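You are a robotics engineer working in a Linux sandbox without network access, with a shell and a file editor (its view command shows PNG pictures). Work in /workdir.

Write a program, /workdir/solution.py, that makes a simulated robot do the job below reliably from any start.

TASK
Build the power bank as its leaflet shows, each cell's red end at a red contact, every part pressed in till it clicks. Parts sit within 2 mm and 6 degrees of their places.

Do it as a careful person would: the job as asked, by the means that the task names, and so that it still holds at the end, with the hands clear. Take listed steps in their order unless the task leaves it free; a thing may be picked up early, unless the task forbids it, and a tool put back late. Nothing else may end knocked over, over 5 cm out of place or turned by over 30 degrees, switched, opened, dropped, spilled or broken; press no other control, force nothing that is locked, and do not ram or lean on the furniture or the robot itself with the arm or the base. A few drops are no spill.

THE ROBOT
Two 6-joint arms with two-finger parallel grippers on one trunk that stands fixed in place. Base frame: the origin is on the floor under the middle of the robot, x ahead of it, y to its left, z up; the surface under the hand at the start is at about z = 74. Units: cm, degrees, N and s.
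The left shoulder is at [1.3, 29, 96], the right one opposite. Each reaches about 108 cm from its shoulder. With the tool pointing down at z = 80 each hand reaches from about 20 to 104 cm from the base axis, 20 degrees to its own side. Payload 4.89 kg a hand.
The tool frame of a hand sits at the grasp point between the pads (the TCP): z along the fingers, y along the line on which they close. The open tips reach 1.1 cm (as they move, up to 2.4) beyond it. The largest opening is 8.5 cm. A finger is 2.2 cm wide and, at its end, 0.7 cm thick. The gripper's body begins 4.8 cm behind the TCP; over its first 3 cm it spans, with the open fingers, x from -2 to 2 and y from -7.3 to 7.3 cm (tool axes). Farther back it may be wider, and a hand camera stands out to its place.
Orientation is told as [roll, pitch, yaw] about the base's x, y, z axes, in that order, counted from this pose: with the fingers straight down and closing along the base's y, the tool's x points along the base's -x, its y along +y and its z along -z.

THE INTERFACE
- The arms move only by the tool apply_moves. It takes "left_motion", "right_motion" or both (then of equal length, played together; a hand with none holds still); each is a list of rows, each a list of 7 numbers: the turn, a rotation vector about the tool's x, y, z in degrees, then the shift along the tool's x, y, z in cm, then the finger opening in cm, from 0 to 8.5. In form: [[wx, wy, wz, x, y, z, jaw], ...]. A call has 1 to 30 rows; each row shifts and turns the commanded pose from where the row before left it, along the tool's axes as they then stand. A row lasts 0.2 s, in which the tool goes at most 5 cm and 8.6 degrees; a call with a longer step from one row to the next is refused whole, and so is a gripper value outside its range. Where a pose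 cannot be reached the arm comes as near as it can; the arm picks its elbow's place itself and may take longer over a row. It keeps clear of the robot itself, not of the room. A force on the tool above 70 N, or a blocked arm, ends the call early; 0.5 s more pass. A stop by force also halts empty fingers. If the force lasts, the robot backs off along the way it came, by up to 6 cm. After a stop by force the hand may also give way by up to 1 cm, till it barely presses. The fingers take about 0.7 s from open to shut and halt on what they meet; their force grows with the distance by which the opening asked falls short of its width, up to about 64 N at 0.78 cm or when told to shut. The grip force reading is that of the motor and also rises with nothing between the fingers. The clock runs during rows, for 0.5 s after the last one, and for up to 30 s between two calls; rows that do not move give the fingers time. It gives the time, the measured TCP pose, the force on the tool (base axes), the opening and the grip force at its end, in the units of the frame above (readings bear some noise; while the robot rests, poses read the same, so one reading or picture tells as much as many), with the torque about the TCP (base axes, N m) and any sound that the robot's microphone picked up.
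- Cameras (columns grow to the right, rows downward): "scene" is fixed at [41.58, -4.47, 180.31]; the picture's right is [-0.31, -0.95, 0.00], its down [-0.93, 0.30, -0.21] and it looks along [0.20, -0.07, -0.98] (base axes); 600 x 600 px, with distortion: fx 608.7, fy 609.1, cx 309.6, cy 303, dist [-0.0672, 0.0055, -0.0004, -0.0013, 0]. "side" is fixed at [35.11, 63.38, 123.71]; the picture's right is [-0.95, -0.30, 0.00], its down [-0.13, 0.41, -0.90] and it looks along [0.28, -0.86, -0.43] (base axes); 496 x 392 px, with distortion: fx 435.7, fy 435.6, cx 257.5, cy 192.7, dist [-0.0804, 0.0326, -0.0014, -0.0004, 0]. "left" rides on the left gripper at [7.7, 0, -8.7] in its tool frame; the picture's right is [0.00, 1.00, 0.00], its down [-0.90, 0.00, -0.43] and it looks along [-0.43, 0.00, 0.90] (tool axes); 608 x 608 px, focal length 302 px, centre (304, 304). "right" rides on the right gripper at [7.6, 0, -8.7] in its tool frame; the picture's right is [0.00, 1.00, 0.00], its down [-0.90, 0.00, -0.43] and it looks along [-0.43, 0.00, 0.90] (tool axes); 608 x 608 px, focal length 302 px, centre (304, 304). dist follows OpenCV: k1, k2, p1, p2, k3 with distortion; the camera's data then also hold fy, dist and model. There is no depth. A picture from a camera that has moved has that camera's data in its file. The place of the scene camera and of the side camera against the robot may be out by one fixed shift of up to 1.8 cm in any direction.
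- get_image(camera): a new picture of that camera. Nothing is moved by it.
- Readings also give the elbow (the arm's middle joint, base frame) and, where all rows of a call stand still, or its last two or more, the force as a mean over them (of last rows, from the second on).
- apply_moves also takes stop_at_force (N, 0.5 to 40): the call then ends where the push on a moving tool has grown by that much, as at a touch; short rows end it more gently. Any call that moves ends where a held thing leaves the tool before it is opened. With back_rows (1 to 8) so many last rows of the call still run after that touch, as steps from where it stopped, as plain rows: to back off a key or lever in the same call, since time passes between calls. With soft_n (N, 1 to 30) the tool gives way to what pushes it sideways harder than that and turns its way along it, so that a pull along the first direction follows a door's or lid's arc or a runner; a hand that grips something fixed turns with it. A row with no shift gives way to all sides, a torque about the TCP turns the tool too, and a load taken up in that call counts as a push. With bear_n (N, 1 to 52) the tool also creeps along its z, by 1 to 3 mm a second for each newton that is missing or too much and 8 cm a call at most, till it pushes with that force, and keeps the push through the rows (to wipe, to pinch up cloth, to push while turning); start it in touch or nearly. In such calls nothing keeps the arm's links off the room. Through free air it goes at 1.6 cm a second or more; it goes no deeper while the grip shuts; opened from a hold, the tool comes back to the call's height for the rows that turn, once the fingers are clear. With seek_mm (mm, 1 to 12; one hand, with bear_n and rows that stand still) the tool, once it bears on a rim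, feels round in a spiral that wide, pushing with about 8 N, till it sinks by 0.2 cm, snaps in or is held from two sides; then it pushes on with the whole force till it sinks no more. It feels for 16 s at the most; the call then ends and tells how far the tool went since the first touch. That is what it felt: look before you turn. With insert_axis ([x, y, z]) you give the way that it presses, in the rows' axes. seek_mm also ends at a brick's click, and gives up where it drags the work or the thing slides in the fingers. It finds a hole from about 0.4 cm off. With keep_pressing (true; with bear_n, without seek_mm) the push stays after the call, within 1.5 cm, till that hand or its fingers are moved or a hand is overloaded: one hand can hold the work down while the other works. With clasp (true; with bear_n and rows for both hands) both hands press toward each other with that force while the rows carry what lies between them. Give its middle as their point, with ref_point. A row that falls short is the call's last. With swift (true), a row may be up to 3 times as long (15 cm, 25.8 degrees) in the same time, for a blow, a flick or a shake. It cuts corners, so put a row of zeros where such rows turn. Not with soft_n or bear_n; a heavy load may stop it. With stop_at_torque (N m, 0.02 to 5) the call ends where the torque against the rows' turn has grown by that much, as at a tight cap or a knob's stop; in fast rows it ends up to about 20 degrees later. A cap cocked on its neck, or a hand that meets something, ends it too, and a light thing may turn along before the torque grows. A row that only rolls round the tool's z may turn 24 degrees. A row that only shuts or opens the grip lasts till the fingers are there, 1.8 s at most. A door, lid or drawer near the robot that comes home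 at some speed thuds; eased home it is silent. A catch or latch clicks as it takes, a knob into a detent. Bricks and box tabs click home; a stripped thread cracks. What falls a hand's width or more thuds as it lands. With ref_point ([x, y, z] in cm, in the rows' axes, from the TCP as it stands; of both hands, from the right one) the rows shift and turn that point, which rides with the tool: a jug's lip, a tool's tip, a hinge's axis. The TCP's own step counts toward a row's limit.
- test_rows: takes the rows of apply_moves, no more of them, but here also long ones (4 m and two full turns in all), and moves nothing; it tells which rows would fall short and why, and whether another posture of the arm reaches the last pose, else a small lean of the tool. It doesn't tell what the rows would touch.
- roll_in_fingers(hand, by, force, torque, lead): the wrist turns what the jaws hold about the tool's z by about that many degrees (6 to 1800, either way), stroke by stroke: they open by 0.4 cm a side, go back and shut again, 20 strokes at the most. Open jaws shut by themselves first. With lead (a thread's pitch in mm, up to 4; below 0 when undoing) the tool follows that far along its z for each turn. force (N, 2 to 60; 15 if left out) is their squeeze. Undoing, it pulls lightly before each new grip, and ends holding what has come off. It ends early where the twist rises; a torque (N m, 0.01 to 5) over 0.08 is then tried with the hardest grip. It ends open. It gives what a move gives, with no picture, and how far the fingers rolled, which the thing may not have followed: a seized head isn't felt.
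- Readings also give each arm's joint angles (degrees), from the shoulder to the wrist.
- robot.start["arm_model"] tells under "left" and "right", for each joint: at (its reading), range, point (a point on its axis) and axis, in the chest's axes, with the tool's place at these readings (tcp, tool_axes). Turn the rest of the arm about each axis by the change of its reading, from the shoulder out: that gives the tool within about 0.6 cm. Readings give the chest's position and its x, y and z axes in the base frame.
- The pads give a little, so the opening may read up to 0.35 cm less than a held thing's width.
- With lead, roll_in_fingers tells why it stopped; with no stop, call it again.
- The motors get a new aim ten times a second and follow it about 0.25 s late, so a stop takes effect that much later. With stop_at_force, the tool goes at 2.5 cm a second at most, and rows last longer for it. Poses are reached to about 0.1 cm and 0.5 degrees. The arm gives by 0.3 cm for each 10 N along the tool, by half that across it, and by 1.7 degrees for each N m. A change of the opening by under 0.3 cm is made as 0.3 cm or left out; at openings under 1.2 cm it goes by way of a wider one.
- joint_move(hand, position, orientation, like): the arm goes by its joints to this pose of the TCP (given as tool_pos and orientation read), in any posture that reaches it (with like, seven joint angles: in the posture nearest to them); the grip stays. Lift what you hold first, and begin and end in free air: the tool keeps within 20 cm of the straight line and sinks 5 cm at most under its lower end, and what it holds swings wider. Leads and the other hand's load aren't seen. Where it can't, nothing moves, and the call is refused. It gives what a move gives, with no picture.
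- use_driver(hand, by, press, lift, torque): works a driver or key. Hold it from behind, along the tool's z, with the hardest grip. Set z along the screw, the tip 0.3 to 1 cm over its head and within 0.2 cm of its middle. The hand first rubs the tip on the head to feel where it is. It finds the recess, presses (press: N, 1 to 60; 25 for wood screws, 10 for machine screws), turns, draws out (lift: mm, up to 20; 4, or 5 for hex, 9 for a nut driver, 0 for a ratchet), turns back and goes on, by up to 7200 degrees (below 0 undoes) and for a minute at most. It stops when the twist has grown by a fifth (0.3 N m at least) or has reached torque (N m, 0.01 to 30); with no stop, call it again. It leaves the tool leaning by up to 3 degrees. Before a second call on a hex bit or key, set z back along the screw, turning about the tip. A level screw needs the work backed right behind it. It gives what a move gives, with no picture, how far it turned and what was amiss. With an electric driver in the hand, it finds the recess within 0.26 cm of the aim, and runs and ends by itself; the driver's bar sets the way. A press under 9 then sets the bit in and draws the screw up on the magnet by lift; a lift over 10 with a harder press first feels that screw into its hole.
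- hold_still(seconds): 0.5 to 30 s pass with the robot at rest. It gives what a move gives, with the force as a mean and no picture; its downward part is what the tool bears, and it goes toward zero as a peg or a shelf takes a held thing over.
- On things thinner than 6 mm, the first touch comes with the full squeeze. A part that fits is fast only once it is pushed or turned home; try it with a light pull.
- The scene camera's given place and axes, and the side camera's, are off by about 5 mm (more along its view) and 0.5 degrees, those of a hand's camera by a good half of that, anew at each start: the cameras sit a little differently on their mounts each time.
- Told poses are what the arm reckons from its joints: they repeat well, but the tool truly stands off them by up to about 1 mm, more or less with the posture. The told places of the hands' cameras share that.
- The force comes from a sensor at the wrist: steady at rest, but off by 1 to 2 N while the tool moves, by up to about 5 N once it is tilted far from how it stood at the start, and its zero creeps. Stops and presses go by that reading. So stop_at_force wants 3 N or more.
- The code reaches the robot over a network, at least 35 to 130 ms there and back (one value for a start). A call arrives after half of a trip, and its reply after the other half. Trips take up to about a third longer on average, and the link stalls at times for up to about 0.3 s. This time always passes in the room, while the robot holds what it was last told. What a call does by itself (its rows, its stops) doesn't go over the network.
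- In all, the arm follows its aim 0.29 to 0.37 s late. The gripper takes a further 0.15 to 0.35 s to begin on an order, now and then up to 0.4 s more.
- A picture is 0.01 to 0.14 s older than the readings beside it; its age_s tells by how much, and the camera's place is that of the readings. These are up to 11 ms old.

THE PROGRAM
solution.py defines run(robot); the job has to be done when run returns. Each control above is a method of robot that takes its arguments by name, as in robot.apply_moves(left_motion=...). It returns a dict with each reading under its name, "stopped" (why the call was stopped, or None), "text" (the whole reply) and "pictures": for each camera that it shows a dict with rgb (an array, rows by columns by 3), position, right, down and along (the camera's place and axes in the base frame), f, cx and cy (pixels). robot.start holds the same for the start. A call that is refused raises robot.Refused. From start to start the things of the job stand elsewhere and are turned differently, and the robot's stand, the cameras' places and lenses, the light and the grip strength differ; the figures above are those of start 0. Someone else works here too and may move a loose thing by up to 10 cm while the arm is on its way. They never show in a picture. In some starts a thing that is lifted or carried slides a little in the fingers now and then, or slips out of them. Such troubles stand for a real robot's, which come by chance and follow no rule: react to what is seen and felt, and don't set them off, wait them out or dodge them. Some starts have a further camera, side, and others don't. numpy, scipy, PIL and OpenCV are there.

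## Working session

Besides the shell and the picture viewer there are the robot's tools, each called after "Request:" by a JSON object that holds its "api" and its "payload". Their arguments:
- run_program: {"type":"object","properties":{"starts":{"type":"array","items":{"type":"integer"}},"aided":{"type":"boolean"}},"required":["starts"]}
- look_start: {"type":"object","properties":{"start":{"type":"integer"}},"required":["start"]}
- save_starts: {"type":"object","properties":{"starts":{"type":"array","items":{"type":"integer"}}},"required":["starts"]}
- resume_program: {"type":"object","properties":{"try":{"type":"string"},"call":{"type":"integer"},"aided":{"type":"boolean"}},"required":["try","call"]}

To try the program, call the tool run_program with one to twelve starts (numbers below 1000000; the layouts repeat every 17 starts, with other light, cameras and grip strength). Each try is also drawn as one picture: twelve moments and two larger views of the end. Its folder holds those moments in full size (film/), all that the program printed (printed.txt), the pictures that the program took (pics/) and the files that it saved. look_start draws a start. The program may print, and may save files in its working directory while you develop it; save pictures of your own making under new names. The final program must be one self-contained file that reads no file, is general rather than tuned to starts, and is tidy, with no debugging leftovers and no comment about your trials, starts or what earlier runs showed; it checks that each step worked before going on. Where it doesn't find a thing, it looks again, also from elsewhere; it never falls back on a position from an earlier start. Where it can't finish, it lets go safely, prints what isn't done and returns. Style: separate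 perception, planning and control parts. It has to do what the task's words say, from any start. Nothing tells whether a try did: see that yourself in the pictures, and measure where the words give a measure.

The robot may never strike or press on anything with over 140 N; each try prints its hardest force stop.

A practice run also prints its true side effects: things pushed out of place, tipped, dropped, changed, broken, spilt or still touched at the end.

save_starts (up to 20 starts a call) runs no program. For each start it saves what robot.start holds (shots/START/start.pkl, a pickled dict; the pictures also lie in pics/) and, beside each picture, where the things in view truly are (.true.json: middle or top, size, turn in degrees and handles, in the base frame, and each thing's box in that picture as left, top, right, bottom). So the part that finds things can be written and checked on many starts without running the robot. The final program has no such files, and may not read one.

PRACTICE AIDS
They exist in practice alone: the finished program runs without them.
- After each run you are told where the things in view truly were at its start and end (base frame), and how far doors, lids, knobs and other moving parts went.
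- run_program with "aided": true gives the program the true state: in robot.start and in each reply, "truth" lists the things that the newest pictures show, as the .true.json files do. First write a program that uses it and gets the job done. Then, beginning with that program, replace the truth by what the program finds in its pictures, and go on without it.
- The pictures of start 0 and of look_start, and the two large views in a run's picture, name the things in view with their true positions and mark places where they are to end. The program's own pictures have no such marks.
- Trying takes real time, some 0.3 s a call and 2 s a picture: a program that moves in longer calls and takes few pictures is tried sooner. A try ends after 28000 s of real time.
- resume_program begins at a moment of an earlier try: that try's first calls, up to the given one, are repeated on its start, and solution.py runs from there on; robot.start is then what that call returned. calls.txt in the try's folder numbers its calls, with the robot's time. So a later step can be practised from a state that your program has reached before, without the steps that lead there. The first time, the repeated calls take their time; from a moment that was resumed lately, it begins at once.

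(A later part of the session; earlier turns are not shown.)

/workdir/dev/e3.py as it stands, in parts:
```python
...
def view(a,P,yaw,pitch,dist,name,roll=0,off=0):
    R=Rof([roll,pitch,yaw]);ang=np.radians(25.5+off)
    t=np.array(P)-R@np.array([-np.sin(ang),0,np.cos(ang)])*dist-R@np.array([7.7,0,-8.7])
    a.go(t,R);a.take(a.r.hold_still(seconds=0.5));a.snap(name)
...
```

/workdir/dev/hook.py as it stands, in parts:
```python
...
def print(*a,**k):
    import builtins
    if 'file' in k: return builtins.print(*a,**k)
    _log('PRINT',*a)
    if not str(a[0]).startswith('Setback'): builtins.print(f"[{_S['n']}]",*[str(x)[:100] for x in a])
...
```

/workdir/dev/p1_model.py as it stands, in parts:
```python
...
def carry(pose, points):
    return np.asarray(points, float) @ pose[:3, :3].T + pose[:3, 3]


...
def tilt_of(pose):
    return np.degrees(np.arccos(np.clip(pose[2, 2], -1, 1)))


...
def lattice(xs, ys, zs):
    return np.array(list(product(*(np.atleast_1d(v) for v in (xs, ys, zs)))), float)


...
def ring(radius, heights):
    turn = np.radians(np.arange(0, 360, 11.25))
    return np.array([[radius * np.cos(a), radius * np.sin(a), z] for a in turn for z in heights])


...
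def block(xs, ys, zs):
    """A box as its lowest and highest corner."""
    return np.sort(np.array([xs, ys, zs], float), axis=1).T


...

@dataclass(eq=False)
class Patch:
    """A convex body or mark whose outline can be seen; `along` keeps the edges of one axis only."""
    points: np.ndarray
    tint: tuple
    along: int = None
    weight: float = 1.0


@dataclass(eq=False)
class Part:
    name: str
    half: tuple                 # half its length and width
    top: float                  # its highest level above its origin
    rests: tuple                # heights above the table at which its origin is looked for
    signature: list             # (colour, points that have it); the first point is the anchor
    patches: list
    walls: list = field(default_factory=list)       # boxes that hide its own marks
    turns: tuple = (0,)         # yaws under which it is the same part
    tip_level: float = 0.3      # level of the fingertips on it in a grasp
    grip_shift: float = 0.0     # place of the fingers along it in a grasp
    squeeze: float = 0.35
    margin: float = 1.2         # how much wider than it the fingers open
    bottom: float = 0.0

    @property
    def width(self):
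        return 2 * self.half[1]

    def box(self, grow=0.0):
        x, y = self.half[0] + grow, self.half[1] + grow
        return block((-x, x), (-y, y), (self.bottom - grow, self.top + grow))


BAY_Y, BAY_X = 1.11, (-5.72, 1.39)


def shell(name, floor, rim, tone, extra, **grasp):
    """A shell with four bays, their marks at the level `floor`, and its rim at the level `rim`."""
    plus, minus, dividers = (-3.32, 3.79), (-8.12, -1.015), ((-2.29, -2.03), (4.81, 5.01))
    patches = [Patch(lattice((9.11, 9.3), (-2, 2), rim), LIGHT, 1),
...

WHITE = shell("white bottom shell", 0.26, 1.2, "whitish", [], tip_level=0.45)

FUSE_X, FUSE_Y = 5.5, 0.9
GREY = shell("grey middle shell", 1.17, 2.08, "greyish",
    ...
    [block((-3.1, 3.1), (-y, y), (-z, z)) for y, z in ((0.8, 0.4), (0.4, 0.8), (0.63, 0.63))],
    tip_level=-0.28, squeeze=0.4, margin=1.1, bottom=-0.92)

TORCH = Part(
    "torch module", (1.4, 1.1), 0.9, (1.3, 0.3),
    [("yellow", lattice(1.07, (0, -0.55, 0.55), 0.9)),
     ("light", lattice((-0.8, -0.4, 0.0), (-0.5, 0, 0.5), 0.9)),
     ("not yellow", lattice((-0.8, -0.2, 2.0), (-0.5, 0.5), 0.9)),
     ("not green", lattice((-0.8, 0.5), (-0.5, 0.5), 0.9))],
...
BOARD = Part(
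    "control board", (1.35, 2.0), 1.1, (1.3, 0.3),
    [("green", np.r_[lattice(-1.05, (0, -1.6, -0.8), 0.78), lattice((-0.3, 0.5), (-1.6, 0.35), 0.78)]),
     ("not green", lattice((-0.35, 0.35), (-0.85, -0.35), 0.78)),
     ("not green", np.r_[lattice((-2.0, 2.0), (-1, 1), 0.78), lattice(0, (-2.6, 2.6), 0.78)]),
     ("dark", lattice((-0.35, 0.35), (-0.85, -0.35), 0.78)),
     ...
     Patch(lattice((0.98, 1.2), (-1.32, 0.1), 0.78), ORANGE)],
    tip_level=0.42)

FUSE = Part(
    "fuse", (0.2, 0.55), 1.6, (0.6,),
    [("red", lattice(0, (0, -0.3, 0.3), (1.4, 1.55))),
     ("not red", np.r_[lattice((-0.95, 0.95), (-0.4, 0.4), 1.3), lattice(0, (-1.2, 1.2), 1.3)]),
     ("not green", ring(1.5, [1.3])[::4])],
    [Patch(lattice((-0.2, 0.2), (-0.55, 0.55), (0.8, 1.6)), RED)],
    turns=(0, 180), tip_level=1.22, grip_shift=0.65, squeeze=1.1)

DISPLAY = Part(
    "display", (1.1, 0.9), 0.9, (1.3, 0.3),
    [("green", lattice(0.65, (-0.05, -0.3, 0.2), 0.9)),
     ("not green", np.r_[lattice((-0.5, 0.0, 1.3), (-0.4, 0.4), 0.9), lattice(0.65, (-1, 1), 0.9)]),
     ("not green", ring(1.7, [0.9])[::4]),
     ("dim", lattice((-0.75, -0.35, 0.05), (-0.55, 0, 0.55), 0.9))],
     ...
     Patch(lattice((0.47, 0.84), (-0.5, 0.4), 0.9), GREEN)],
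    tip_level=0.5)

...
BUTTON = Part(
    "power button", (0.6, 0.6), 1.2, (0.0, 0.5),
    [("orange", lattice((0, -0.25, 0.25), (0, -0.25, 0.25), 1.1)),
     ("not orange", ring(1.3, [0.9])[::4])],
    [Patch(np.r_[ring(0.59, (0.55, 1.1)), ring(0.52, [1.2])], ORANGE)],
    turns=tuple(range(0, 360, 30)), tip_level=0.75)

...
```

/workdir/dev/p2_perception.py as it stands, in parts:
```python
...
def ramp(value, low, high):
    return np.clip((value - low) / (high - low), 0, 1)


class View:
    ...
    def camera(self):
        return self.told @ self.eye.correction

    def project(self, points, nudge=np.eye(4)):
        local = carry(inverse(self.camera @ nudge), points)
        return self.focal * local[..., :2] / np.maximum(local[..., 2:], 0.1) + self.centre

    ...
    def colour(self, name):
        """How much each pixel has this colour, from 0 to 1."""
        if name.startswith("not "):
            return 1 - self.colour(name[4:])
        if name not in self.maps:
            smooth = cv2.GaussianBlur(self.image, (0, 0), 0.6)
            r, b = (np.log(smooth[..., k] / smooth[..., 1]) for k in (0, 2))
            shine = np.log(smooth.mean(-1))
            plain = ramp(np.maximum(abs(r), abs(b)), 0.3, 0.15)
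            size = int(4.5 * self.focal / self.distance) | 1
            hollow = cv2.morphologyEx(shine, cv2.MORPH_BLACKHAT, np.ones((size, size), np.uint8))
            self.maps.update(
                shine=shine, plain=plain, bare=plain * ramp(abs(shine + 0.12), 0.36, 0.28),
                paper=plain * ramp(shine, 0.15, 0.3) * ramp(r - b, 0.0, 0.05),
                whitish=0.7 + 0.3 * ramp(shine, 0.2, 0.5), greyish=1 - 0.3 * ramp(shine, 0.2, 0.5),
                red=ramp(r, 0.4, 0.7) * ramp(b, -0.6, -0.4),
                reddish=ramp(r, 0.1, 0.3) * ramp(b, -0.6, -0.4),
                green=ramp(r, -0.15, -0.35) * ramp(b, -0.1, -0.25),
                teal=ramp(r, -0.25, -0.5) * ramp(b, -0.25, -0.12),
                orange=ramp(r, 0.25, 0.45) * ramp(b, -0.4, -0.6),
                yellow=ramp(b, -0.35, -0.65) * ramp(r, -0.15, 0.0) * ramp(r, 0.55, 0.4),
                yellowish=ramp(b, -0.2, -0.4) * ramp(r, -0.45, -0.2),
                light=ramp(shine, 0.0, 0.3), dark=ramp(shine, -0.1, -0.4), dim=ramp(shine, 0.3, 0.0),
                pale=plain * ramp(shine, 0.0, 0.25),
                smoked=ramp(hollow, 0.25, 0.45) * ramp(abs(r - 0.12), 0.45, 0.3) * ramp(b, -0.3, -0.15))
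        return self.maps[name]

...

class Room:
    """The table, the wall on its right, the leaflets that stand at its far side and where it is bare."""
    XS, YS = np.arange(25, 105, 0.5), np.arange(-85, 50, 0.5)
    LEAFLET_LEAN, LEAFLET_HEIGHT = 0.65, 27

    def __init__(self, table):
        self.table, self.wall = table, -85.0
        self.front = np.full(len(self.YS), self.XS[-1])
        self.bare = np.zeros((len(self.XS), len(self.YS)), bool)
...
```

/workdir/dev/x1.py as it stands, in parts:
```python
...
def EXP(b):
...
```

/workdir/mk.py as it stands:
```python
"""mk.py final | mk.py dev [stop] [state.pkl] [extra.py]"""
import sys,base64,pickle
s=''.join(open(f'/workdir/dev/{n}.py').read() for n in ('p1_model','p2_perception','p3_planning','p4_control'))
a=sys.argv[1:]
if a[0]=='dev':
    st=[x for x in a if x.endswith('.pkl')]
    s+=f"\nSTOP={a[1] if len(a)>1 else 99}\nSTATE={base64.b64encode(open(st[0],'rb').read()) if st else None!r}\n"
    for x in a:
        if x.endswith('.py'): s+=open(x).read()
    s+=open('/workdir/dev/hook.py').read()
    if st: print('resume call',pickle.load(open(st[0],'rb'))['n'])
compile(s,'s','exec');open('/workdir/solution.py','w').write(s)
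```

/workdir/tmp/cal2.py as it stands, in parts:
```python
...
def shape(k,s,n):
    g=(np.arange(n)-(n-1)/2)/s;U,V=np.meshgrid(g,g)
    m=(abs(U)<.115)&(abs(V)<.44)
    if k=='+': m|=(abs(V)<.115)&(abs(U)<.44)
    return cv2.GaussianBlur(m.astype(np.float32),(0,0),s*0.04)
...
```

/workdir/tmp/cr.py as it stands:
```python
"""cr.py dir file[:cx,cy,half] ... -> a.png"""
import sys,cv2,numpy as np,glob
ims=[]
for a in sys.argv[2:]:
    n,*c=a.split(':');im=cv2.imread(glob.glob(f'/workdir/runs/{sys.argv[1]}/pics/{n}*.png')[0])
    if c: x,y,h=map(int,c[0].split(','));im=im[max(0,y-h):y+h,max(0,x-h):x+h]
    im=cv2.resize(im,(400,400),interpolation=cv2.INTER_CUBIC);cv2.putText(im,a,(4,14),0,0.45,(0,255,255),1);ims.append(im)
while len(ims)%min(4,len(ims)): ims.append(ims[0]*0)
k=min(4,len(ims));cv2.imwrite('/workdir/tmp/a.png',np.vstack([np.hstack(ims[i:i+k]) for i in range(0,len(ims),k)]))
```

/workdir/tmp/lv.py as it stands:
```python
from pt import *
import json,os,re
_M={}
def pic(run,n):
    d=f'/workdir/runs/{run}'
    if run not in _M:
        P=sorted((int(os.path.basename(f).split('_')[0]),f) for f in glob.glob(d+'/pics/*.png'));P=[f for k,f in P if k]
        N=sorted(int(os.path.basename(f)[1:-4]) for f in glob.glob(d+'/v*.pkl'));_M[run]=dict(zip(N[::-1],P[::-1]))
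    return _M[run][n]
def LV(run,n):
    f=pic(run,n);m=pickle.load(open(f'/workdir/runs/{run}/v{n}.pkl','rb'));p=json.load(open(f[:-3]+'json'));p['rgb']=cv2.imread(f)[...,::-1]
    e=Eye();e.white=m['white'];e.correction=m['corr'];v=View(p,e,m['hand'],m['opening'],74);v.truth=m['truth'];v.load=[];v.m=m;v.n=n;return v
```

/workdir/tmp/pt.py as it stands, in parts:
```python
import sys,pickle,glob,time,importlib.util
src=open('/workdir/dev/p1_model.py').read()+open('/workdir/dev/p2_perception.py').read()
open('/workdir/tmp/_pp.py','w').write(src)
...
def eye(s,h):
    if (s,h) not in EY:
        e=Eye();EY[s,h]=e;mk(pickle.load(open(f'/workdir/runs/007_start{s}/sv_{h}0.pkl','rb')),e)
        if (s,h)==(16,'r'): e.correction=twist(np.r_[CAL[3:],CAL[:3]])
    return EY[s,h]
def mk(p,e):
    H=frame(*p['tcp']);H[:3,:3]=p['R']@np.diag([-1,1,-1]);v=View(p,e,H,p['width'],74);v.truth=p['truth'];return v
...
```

View /workdir/tmp/a.png

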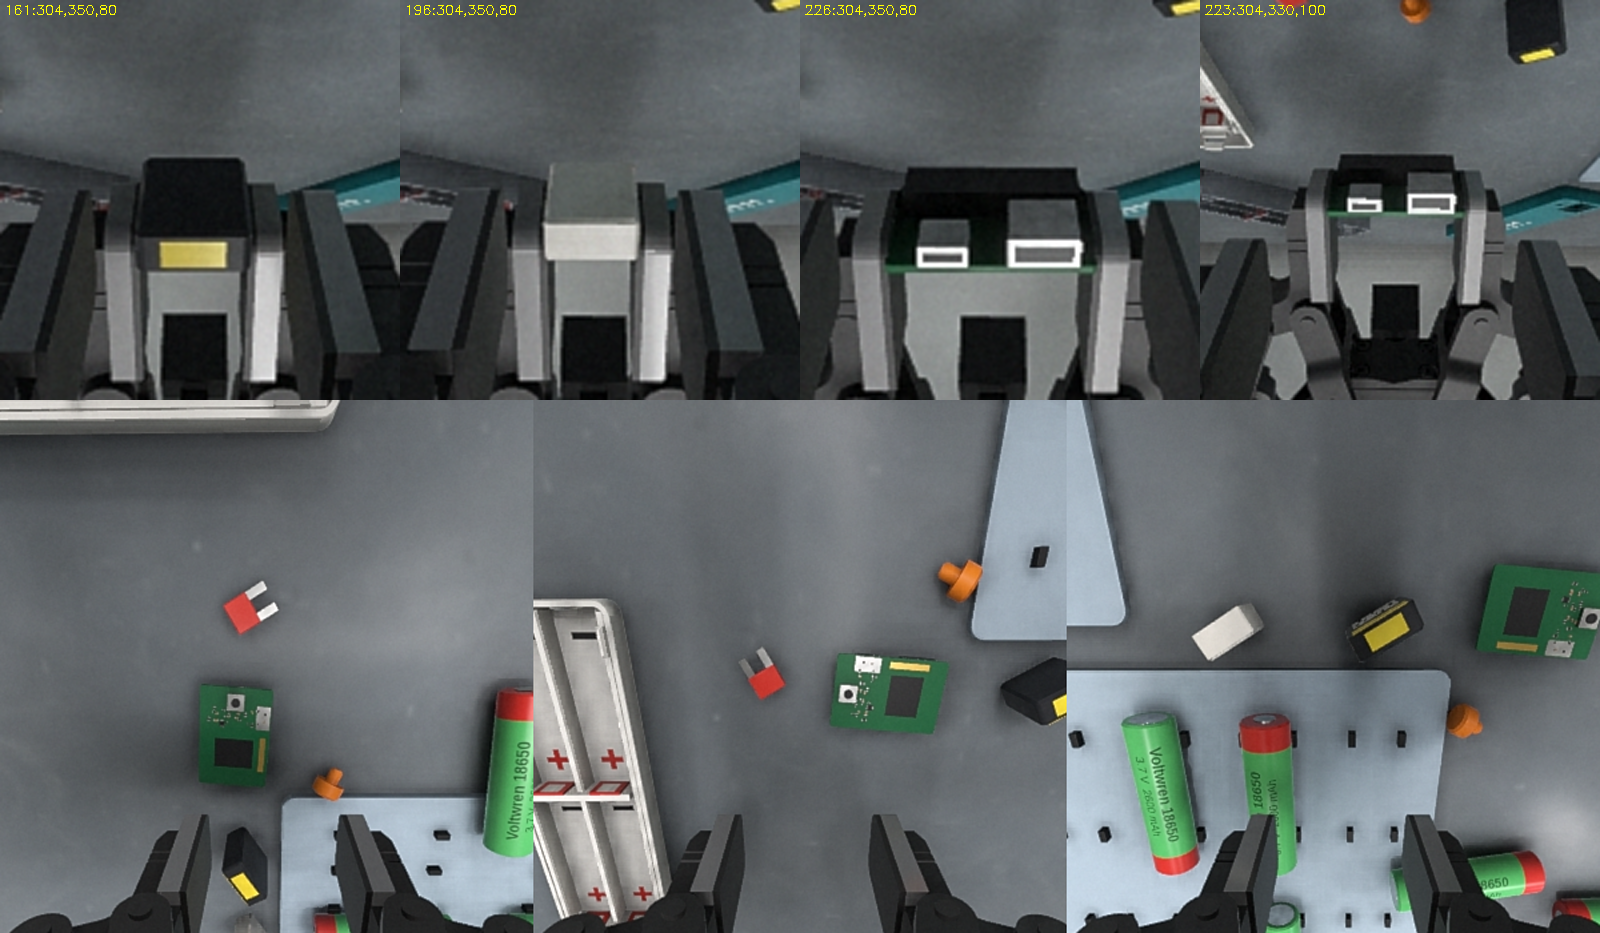

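```bash
cd /workdir
cp -r dev dev_ctx4_backup; python3 - <<'E'
p='dev/p1_model.py';s=open(p).read()
s=s.replace('''@dataclass(eq=False)
class Part:''','''@dataclass(eq=False)
class Skin:
    """Points on a part's surface, each with its colour and a normal as long as its share of the area."""
    points: np.ndarray
    normals: np.ndarray
    colours: np.ndarray

    def __add__(self, other):
        return Skin(*(np.concatenate(pair) for pair in zip(vars(self).values(), vars(other).values())))

    def marked(self, colour, xs, ys, zs):
        low, high = block(xs, ys, zs)
        return replace(self, colours=np.where(np.all((low <= self.points) & (self.points <= high), 1), colour, self.colours))


def cuboid(colour, xs, ys, zs, pitch):
    box = block(xs, ys, zs)
    size = box[1] - box[0]
    ticks = [np.linspace(*ends, 2 * int(np.ceil(np.ptp(ends) / pitch)) + 1)[1::2] for ends in box.T]
    points, normals = [], []
    for axis, side in product(range(3), range(2)):
        face = lattice(*(box[side, k] if k == axis else ticks[k] for k in range(3)))
        points += [*face]
        normals += [np.eye(3)[axis] * (2 * side - 1) * size.prod() / size[axis] / len(face)] * len(face)
    return Skin(np.array(points), np.array(normals), np.full(len(points), colour))


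def drum(colour, radius, ends, pitch, axes=(0, 1, 2)):
    """A cylinder along the last of the axes."""
    levels = np.linspace(*ends, 2 * int(np.ceil(np.ptp(ends) / pitch)) + 1)[1::2]
    wall = ring(radius, levels).reshape(32, -1, 3)[::2].reshape(-1, 3)
    lids = np.concatenate([ring(share * radius, ends).reshape(32, 2, 3)[::4].reshape(-1, 3) for share in (0.5, 0.87)])
    normals = np.r_[wall * [1, 1, 0] * 2 * np.pi * np.ptp(ends) / len(wall),
                    np.sign(lids - np.mean(ends)) * [0, 0, 2 * np.pi * radius ** 2 / len(lids)]]
    order = np.argsort(axes)
    return Skin(np.r_[wall, lids][:, order], normals[:, order], np.full(len(normals), colour))


@dataclass(eq=False)
class Part:''')
s=s.replace('''    walls: list = field(default_factory=list)       # boxes that hide its own marks
''','''    walls: list = field(default_factory=list)       # boxes that hide its own marks
    skin: Skin = None           # for parts that can come to lie in any way; it begins with the main colour
''')
s=s.replace('''    tip_level=-0.28, squeeze=0.4,''','''    drum("green", 0.91, (-3.2, 2.27), 0.7, (1, 2, 0)) + drum("red", 0.91, (2.27, 3.2), 0.35, (1, 2, 0)),
    tip_level=-0.28, squeeze=0.4,''')
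s=s.replace('''    tip_level=0.45)

BOARD''','''    skin=cuboid("black", (-1.4, 1.4), (-1.1, 1.1), (0, 0.9), 0.35).marked("any", (-1.2, 0.4), (-0.9, 0.9), (0.89, 1))
    .marked("yellow", (0.75, 1.39), (-0.92, 0.92), (0.89, 1)).marked("yellow", (1.39, 2), (-0.7, 0.7), (0.1, 0.8)),
    tip_level=0.45)

BOARD''')
s=s.replace('''    tip_level=0.42)''','''    skin=(cuboid("green", (-1.35, 1.35), (-2, 2), (0.65, 0.78), 0.35).marked("dark", (-0.75, 0.75), (-1.2, 0), (0.77, 1))
          .marked("yellowish", (0.98, 1.3), (-1.32, 0.1), (0.77, 1)).marked("any", (-0.8, 1.3), (0.5, 1.9), (0.77, 1))
          .marked("any", (-1.3, -0.6), (-1.9, 1.9), (0, 0.66)).marked("not green", (0.1, 1.3), (-1.7, -0.4), (0, 0.66))
          .marked("not green", (0.6, 1.3), (0.5, 1.4), (0, 0.66))
          + cuboid("any", (-1.3, 1.3), (-1.8, 1.8), (0, 0.65), 1.0)),
    tip_level=0.42)''')
s=s.replace('''    turns=(0, 180), tip_level=1.22''','''    skin=(cuboid("red", (-0.2, 0.2), (-0.55, 0.55), (0.8, 1.6), 0.16)
          + cuboid("metal", (-0.03, 0.03), (-0.53, 0.53), (0, 0.8), 0.2).marked("any", (-1, 1), (-0.2, 0.2), (0, 1))),
    turns=(0, 180), tip_level=1.22''')
s=s.replace('''    tip_level=0.5)''','''    skin=cuboid("white", (-1.1, 1.1), (-0.9, 0.9), (0, 0.9), 0.28).marked("dim", (-1, 1), (-0.8, 0.8), (0.89, 1))
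    .marked("green", (0.47, 0.84), (-0.5, 0.4), (0.89, 1)),
    tip_level=0.5)''')
s=s.replace('''    turns=tuple(range(0, 360, 30)), tip_level=0.75)''','''    skin=drum("orange", 0.6, (0.55, 1.2), 0.17) + drum("orange", 0.26, (0, 0.55), 0.17),
    turns=tuple(range(0, 360, 30)), tip_level=0.75)''')
open(p,'w').write(s)

p='dev/p2_perception.py';s=open(p).read()
s=s.replace('''            size = int(4.5 * self.focal / self.distance) | 1
            hollow = cv2.morphologyEx(shine, cv2.MORPH_BLACKHAT, np.ones((size, size), np.uint8))
''','''            hollow, ridge = (cv2.morphologyEx(shine, kind, np.ones((int(size * self.focal / self.distance) | 1,) * 2, np.uint8))
                             for kind, size in ((cv2.MORPH_BLACKHAT, 4.5), (cv2.MORPH_TOPHAT, 0.7)))
''')
s=s.replace('''                pale=plain * ramp(shine, 0.0, 0.25),
''','''                pale=plain * ramp(shine, 0.0, 0.25), black=ramp(shine, -0.3, -0.6),
                white=plain * ramp(shine, 0.0, 0.3) * ramp(r - b, -0.05, 0.03),
                metal=0.4 + 0.6 * plain * ramp(ridge, 0.08, 0.3), any=np.full_like(shine, 0.5),
''')
s=s.replace('''class Room:''','''class Evidence:
    """What one view says for and against a part's colours, apart from where those are known to be anyway."""

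    def __init__(self, view, part, known):
        self.view, self.skin = view, part.skin
        names, self.index = np.unique(part.skin.colours, return_inverse=True)
        self.layers = np.array([2 * view.colour(name) - 1 for name in names], np.float32)
        hidden = [(None, carry(pose, lattice(*box.T))) for pose, box in view.hand_solids]
        for colour, points in [*hidden, *known]:
            hull = cv2.convexHull(np.rint(np.clip(view.project(points), -2000, 2000)).astype(np.int32))
            for name, layer in zip(names, self.layers):
                if colour in (None, name):
                    mask = cv2.dilate(cv2.fillConvexPoly(np.zeros(layer.shape, np.uint8), hull, 1), None) > 0
                    layer[mask] = 0 if colour is None else np.minimum(layer[mask], 0)
        self.blurred = self.layers

    def blur(self, size):
        sigma = size * self.view.focal / self.view.distance
        self.blurred = np.array([cv2.GaussianBlur(layer, (0, 0), sigma) for layer in self.layers])

    def read(self, points, index):
        pixels = np.clip(np.rint(self.view.project(points)), 0, np.array(self.layers.shape[:0:-1]) - 1).astype(int)
        return self.blurred[index, pixels[..., 1], pixels[..., 0]]

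    def judge(self, poses):
        """For each of these poses the area of the part that the picture bears out, and the area that it would show."""
        spins, places = poses[:, :3, :3].transpose(0, 2, 1), poses[:, None, :3, 3]
        toward = self.view.camera[:3, 3] - places
        shown = np.maximum(np.sum(self.skin.normals @ spins * toward, -1), 0) / np.linalg.norm(toward, axis=-1)
        shown *= self.skin.colours != "any"
        return np.sum(shown * self.read(self.skin.points @ spins + places, self.index), 1), shown.sum(1)


def climb(part, clues, poses, floor, steps, stay=lambda poses: 0):
    """Improves poses by chance steps that get ever smaller; returns the best as (quality, pose)."""
    chance, core = np.random.default_rng(0), part.skin.core
    for step in steps:
        for clue in clues:
            clue.blur(max(0.6 * step, 0.04))
        count = 1 if len(poses) > 100 else 1500 // len(poses)
        moves = np.tile(np.eye(4), (count, len(poses), 1, 1))
        turns = Rotation.from_rotvec(chance.normal(0, step / part.skin.radius, (moves[1:, :, 0, 0].size, 3)))
        moves[1:, :, :3, :3] = turns.as_matrix().reshape(count - 1, len(poses), 3, 3)
        moves[1:, :, :3, 3] = core - moves[1:, :, :3, :3] @ core + chance.normal(0, 0.6 * step, (count - 1, len(poses), 3))
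        trials = (poses @ moves).reshape(-1, 4, 4)
        proof, area = np.sum([clue.judge(trials) for clue in clues], 0)
        sunk = np.maximum(floor - np.min(trials[:, 2, :3] @ part.skin.points.T, 1) - trials[:, 2, 3], 0)
        merit = (proof - area * (3 * sunk ** 2 + stay(trials))).reshape(count, -1)
        kept = np.argmax(merit, 0) * len(poses) + np.arange(len(poses))
        kept = kept[np.argsort(-merit.ravel()[kept])[:min(48, (2 * len(poses) + 2) // 3)]]
        poses = trials[kept]
    return proof[kept[0]] / area[kept[0]], poses[0]


def find_any_way(part, clues, places, floor):
    """The pose of a part that lies in any way with its middle at one of these places, as (quality, pose)."""
    for clue in clues:
        clue.blur(0.5 * part.skin.radius)
    middle = places[np.argmax(sum(clue.read(places, clue.index[0]) for clue in clues))]
    poses = np.tile(np.eye(4), (3000, 1, 1))
    poses[:, :3, :3] = Rotation.random(len(poses), random_state=0).as_matrix()
    poses[:, :3, 3] = middle - poses[:, :3, :3] @ part.skin.core
    return climb(part, clues, poses, floor, np.geomspace(0.25 * part.skin.radius + 0.1, 0.015, 14))


class Room:''')
open(p,'w').write(s)
p='dev/p1_model.py';s=open(p).read()
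s=s.replace('''    def marked(self, colour''','''    @property
    def core(self):
        """The middle of what has the main colour."""
        return np.average(self.points, 0, np.linalg.norm(self.normals, axis=1) * (self.colours == self.colours[0]))

    @property
    def radius(self):
        return np.linalg.norm(self.points - self.core, axis=1).mean()

    def marked(self, colour''')
open(p,'w').write(s)
E
cd tmp; cat pt.py | head -40; cat > t.py <<'E'
from lv import *
import glob,time
run='019_start8';N=sorted(int(os.path.basename(f)[1:-4]) for f in glob.glob(f'/workdir/runs/{run}/v*.pkl'))[-6:]
fs=[235,237,239,241,243,246]
import lv;lv._M[run]={n:f'/workdir/runs/{run}/pics/{k}_right.png' for n,k in zip(N,fs)}
V=[LV(run,n) for n in N];ims=[]
for part,c,ix in ((FUSE,(52.4,-3.7,74.2),(0,1,2)),(BUTTON,(59,-.5,74.6),(0,2,4)),(TORCH,(62.6,-4,75.4),(3,4,5)),(DISPLAY,(67.6,-3.9,75.1),(3,4,5)),(BOARD,(57.1,-4.4,74.6),(0,1,2))):
    t=time.time();clues=[Evidence(V[i],part,[]) for i in ix];g=np.arange(-1.5,1.6,0.15)
    q,T=find_any_way(part,clues,lattice(g,g,np.arange(-0.2,2,0.15))+c,74)
    mid=carry(T,(0,0,(part.top+part.bottom)/2))
    print(part.name,len(part.skin.points),f'{q:.2f}',np.round(mid-c,2),f'tilt {tilt_of(T):.0f}',np.round(T[:3,2],2),np.round(T[:3,0],2),f'{time.time()-t:.1f}s')
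    for i in ix:
        v=V[i];p=v.project(carry(T,part.skin.points));m=p.mean(0).astype(int);h=45
        im=cv2.resize(cv2.getRectSubPix(np.uint8(v.rgb-8)[...,::-1].copy(),(2*h+1,2*h+1),tuple(map(float,m))),None,fx=3,fy=3,interpolation=cv2.INTER_CUBIC)
        vis=(part.skin.normals@T[:3,:3].T)@(v.camera[:3,3]-T[:3,3])>0
        for x,cn in zip(p[vis],part.skin.colours[vis]): cv2.circle(im,tuple(np.int32((x-m+h+0.5)*3)),1,(255,255,0) if cn==part.skin.colours[0] else (255,0,255),-1)
        ims.append(im)
cv2.imwrite('a.png',np.vstack([np.hstack(ims[k::3]) for k in range(3)]))
E
python3 t.py
```

```text
import sys,pickle,glob,time,importlib.util
src=open('/workdir/dev/p1_model.py').read()+open('/workdir/dev/p2_perception.py').read()
open('/workdir/tmp/_pp.py','w').write(src)
from _pp import *
from mont import grid
np.set_printoptions(precision=2,suppress=True,linewidth=170)
CAL=np.array([0.096,-0.049,0.137,-0.139,0.157,-0.017])
EY={}
def eye(s,h):
    if (s,h) not in EY:
        e=Eye();EY[s,h]=e;mk(pickle.load(open(f'/workdir/runs/007_start{s}/sv_{h}0.pkl','rb')),e)
        if (s,h)==(16,'r'): e.correction=twist(np.r_[CAL[3:],CAL[:3]])
    return EY[s,h]
def mk(p,e):
    H=frame(*p['tcp']);H[:3,:3]=p['R']@np.diag([-1,1,-1]);v=View(p,e,H,p['width'],74);v.truth=p['truth'];return v
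def V(f,h='r'):
    f='/workdir/runs/'+f+'.pkl';s=int(f.split('start')[1].split('/')[0]);return mk(pickle.load(open(f,'rb')),eye(s,h))
NAMES={WHITE:'white bottom',GREY:'grey middle',CELL:'lithium',TORCH:'torch',BOARD:'control',FUSE:'fuse',DISPLAY:'charge',COVER:'top cover',PANE:'pane',BUTTON:'button'}
def truths(v,part):
    return [frame(t['centre'][0],t['centre'][1],t['centre'][2] if part is CELL else t['centre'][2]-t['size'][2]/2,t['yaw']) for t in v.truth if NAMES[part] in t['name']]
def draw(v,part,pose,solids=(),zoom=None,size=600,gain=110):
    o=Outline(v,part,pose,solids,2.5);off,tr=o.edges()
    P=o.pixels if len(o.pixels) else np.array([[304,304.]])
    c=(P.max(0)+P.min(0))/2;z=zoom or size/((P.max(0)-P.min(0)).max()+24)
    A=np.array([[z,0,size/2-z*c[0]],[0,z,size/2-z*c[1]]])
    im=cv2.warpAffine(np.clip((v.image[...,::-1]*gain),0,255).astype(np.uint8),A,(size,size),flags=cv2.INTER_CUBIC)
    for p,n,f,t in zip(o.pixels,o.normals,off,tr):
        a=A@[*p,1];b=A@[*(p+n*f),1]
        if t>0.1: cv2.line(im,tuple(int(x*8) for x in a),tuple(int(x*8) for x in b),(0,255,255),1,cv2.LINE_AA,3)
        cv2.circle(im,tuple(int(x*8) for x in a),9,(255,0,255) if t>0.1 else (255,100,0),-1,cv2.LINE_AA,3)
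    return im
def fmt(T): return f'({T[0,3]:.2f},{T[1,3]:.2f},{T[2,3]:.2f}) y{yaw_of(T):.1f} p{pitch_of(T):.1f}'
def alltruth(s):
    import json
    T={}
    for f in glob.glob(f'/workdir/shots/{s}/pics/*.true.json'):
        for t in json.load(open(f))['things']: T[t['name'],tuple(t['centre'])]=t
    for f in glob.glob(f'/workdir/runs/007_start{s}/*.pkl'):
        for t in pickle.load(open(f,'rb'))['truth']: T[t['name'],tuple(t['centre'])]=t
    return list(T.values())
fuse 210 0.85 [-0.    0.09  0.01] tilt 78 [ 0.51 -0.84  0.2 ] [ 0.07 -0.19 -0.98] 1.5s
power button 192 0.61 [ 0.17 -0.04  0.02] tilt 175 [-0.01  0.09 -1.  ] [-0.74  0.67  0.07] 1.1s
torch module 202 0.63 [ 0.28 -0.28  0.06] tilt 104 [-0.49  0.84 -0.24] [-0.17  0.17  0.97] 1.5s
display 232 0.65 [-1.15  0.26  0.47] tilt 43 [-0.66  0.15  0.73] [ 0.69 -0.25  0.68] 1.4s
control board 270 0.52 [-0.18 -0.67  0.11] tilt 166 [ 0.24 -0.03 -0.97] [ 0.    1.   -0.03] 1.7s
```

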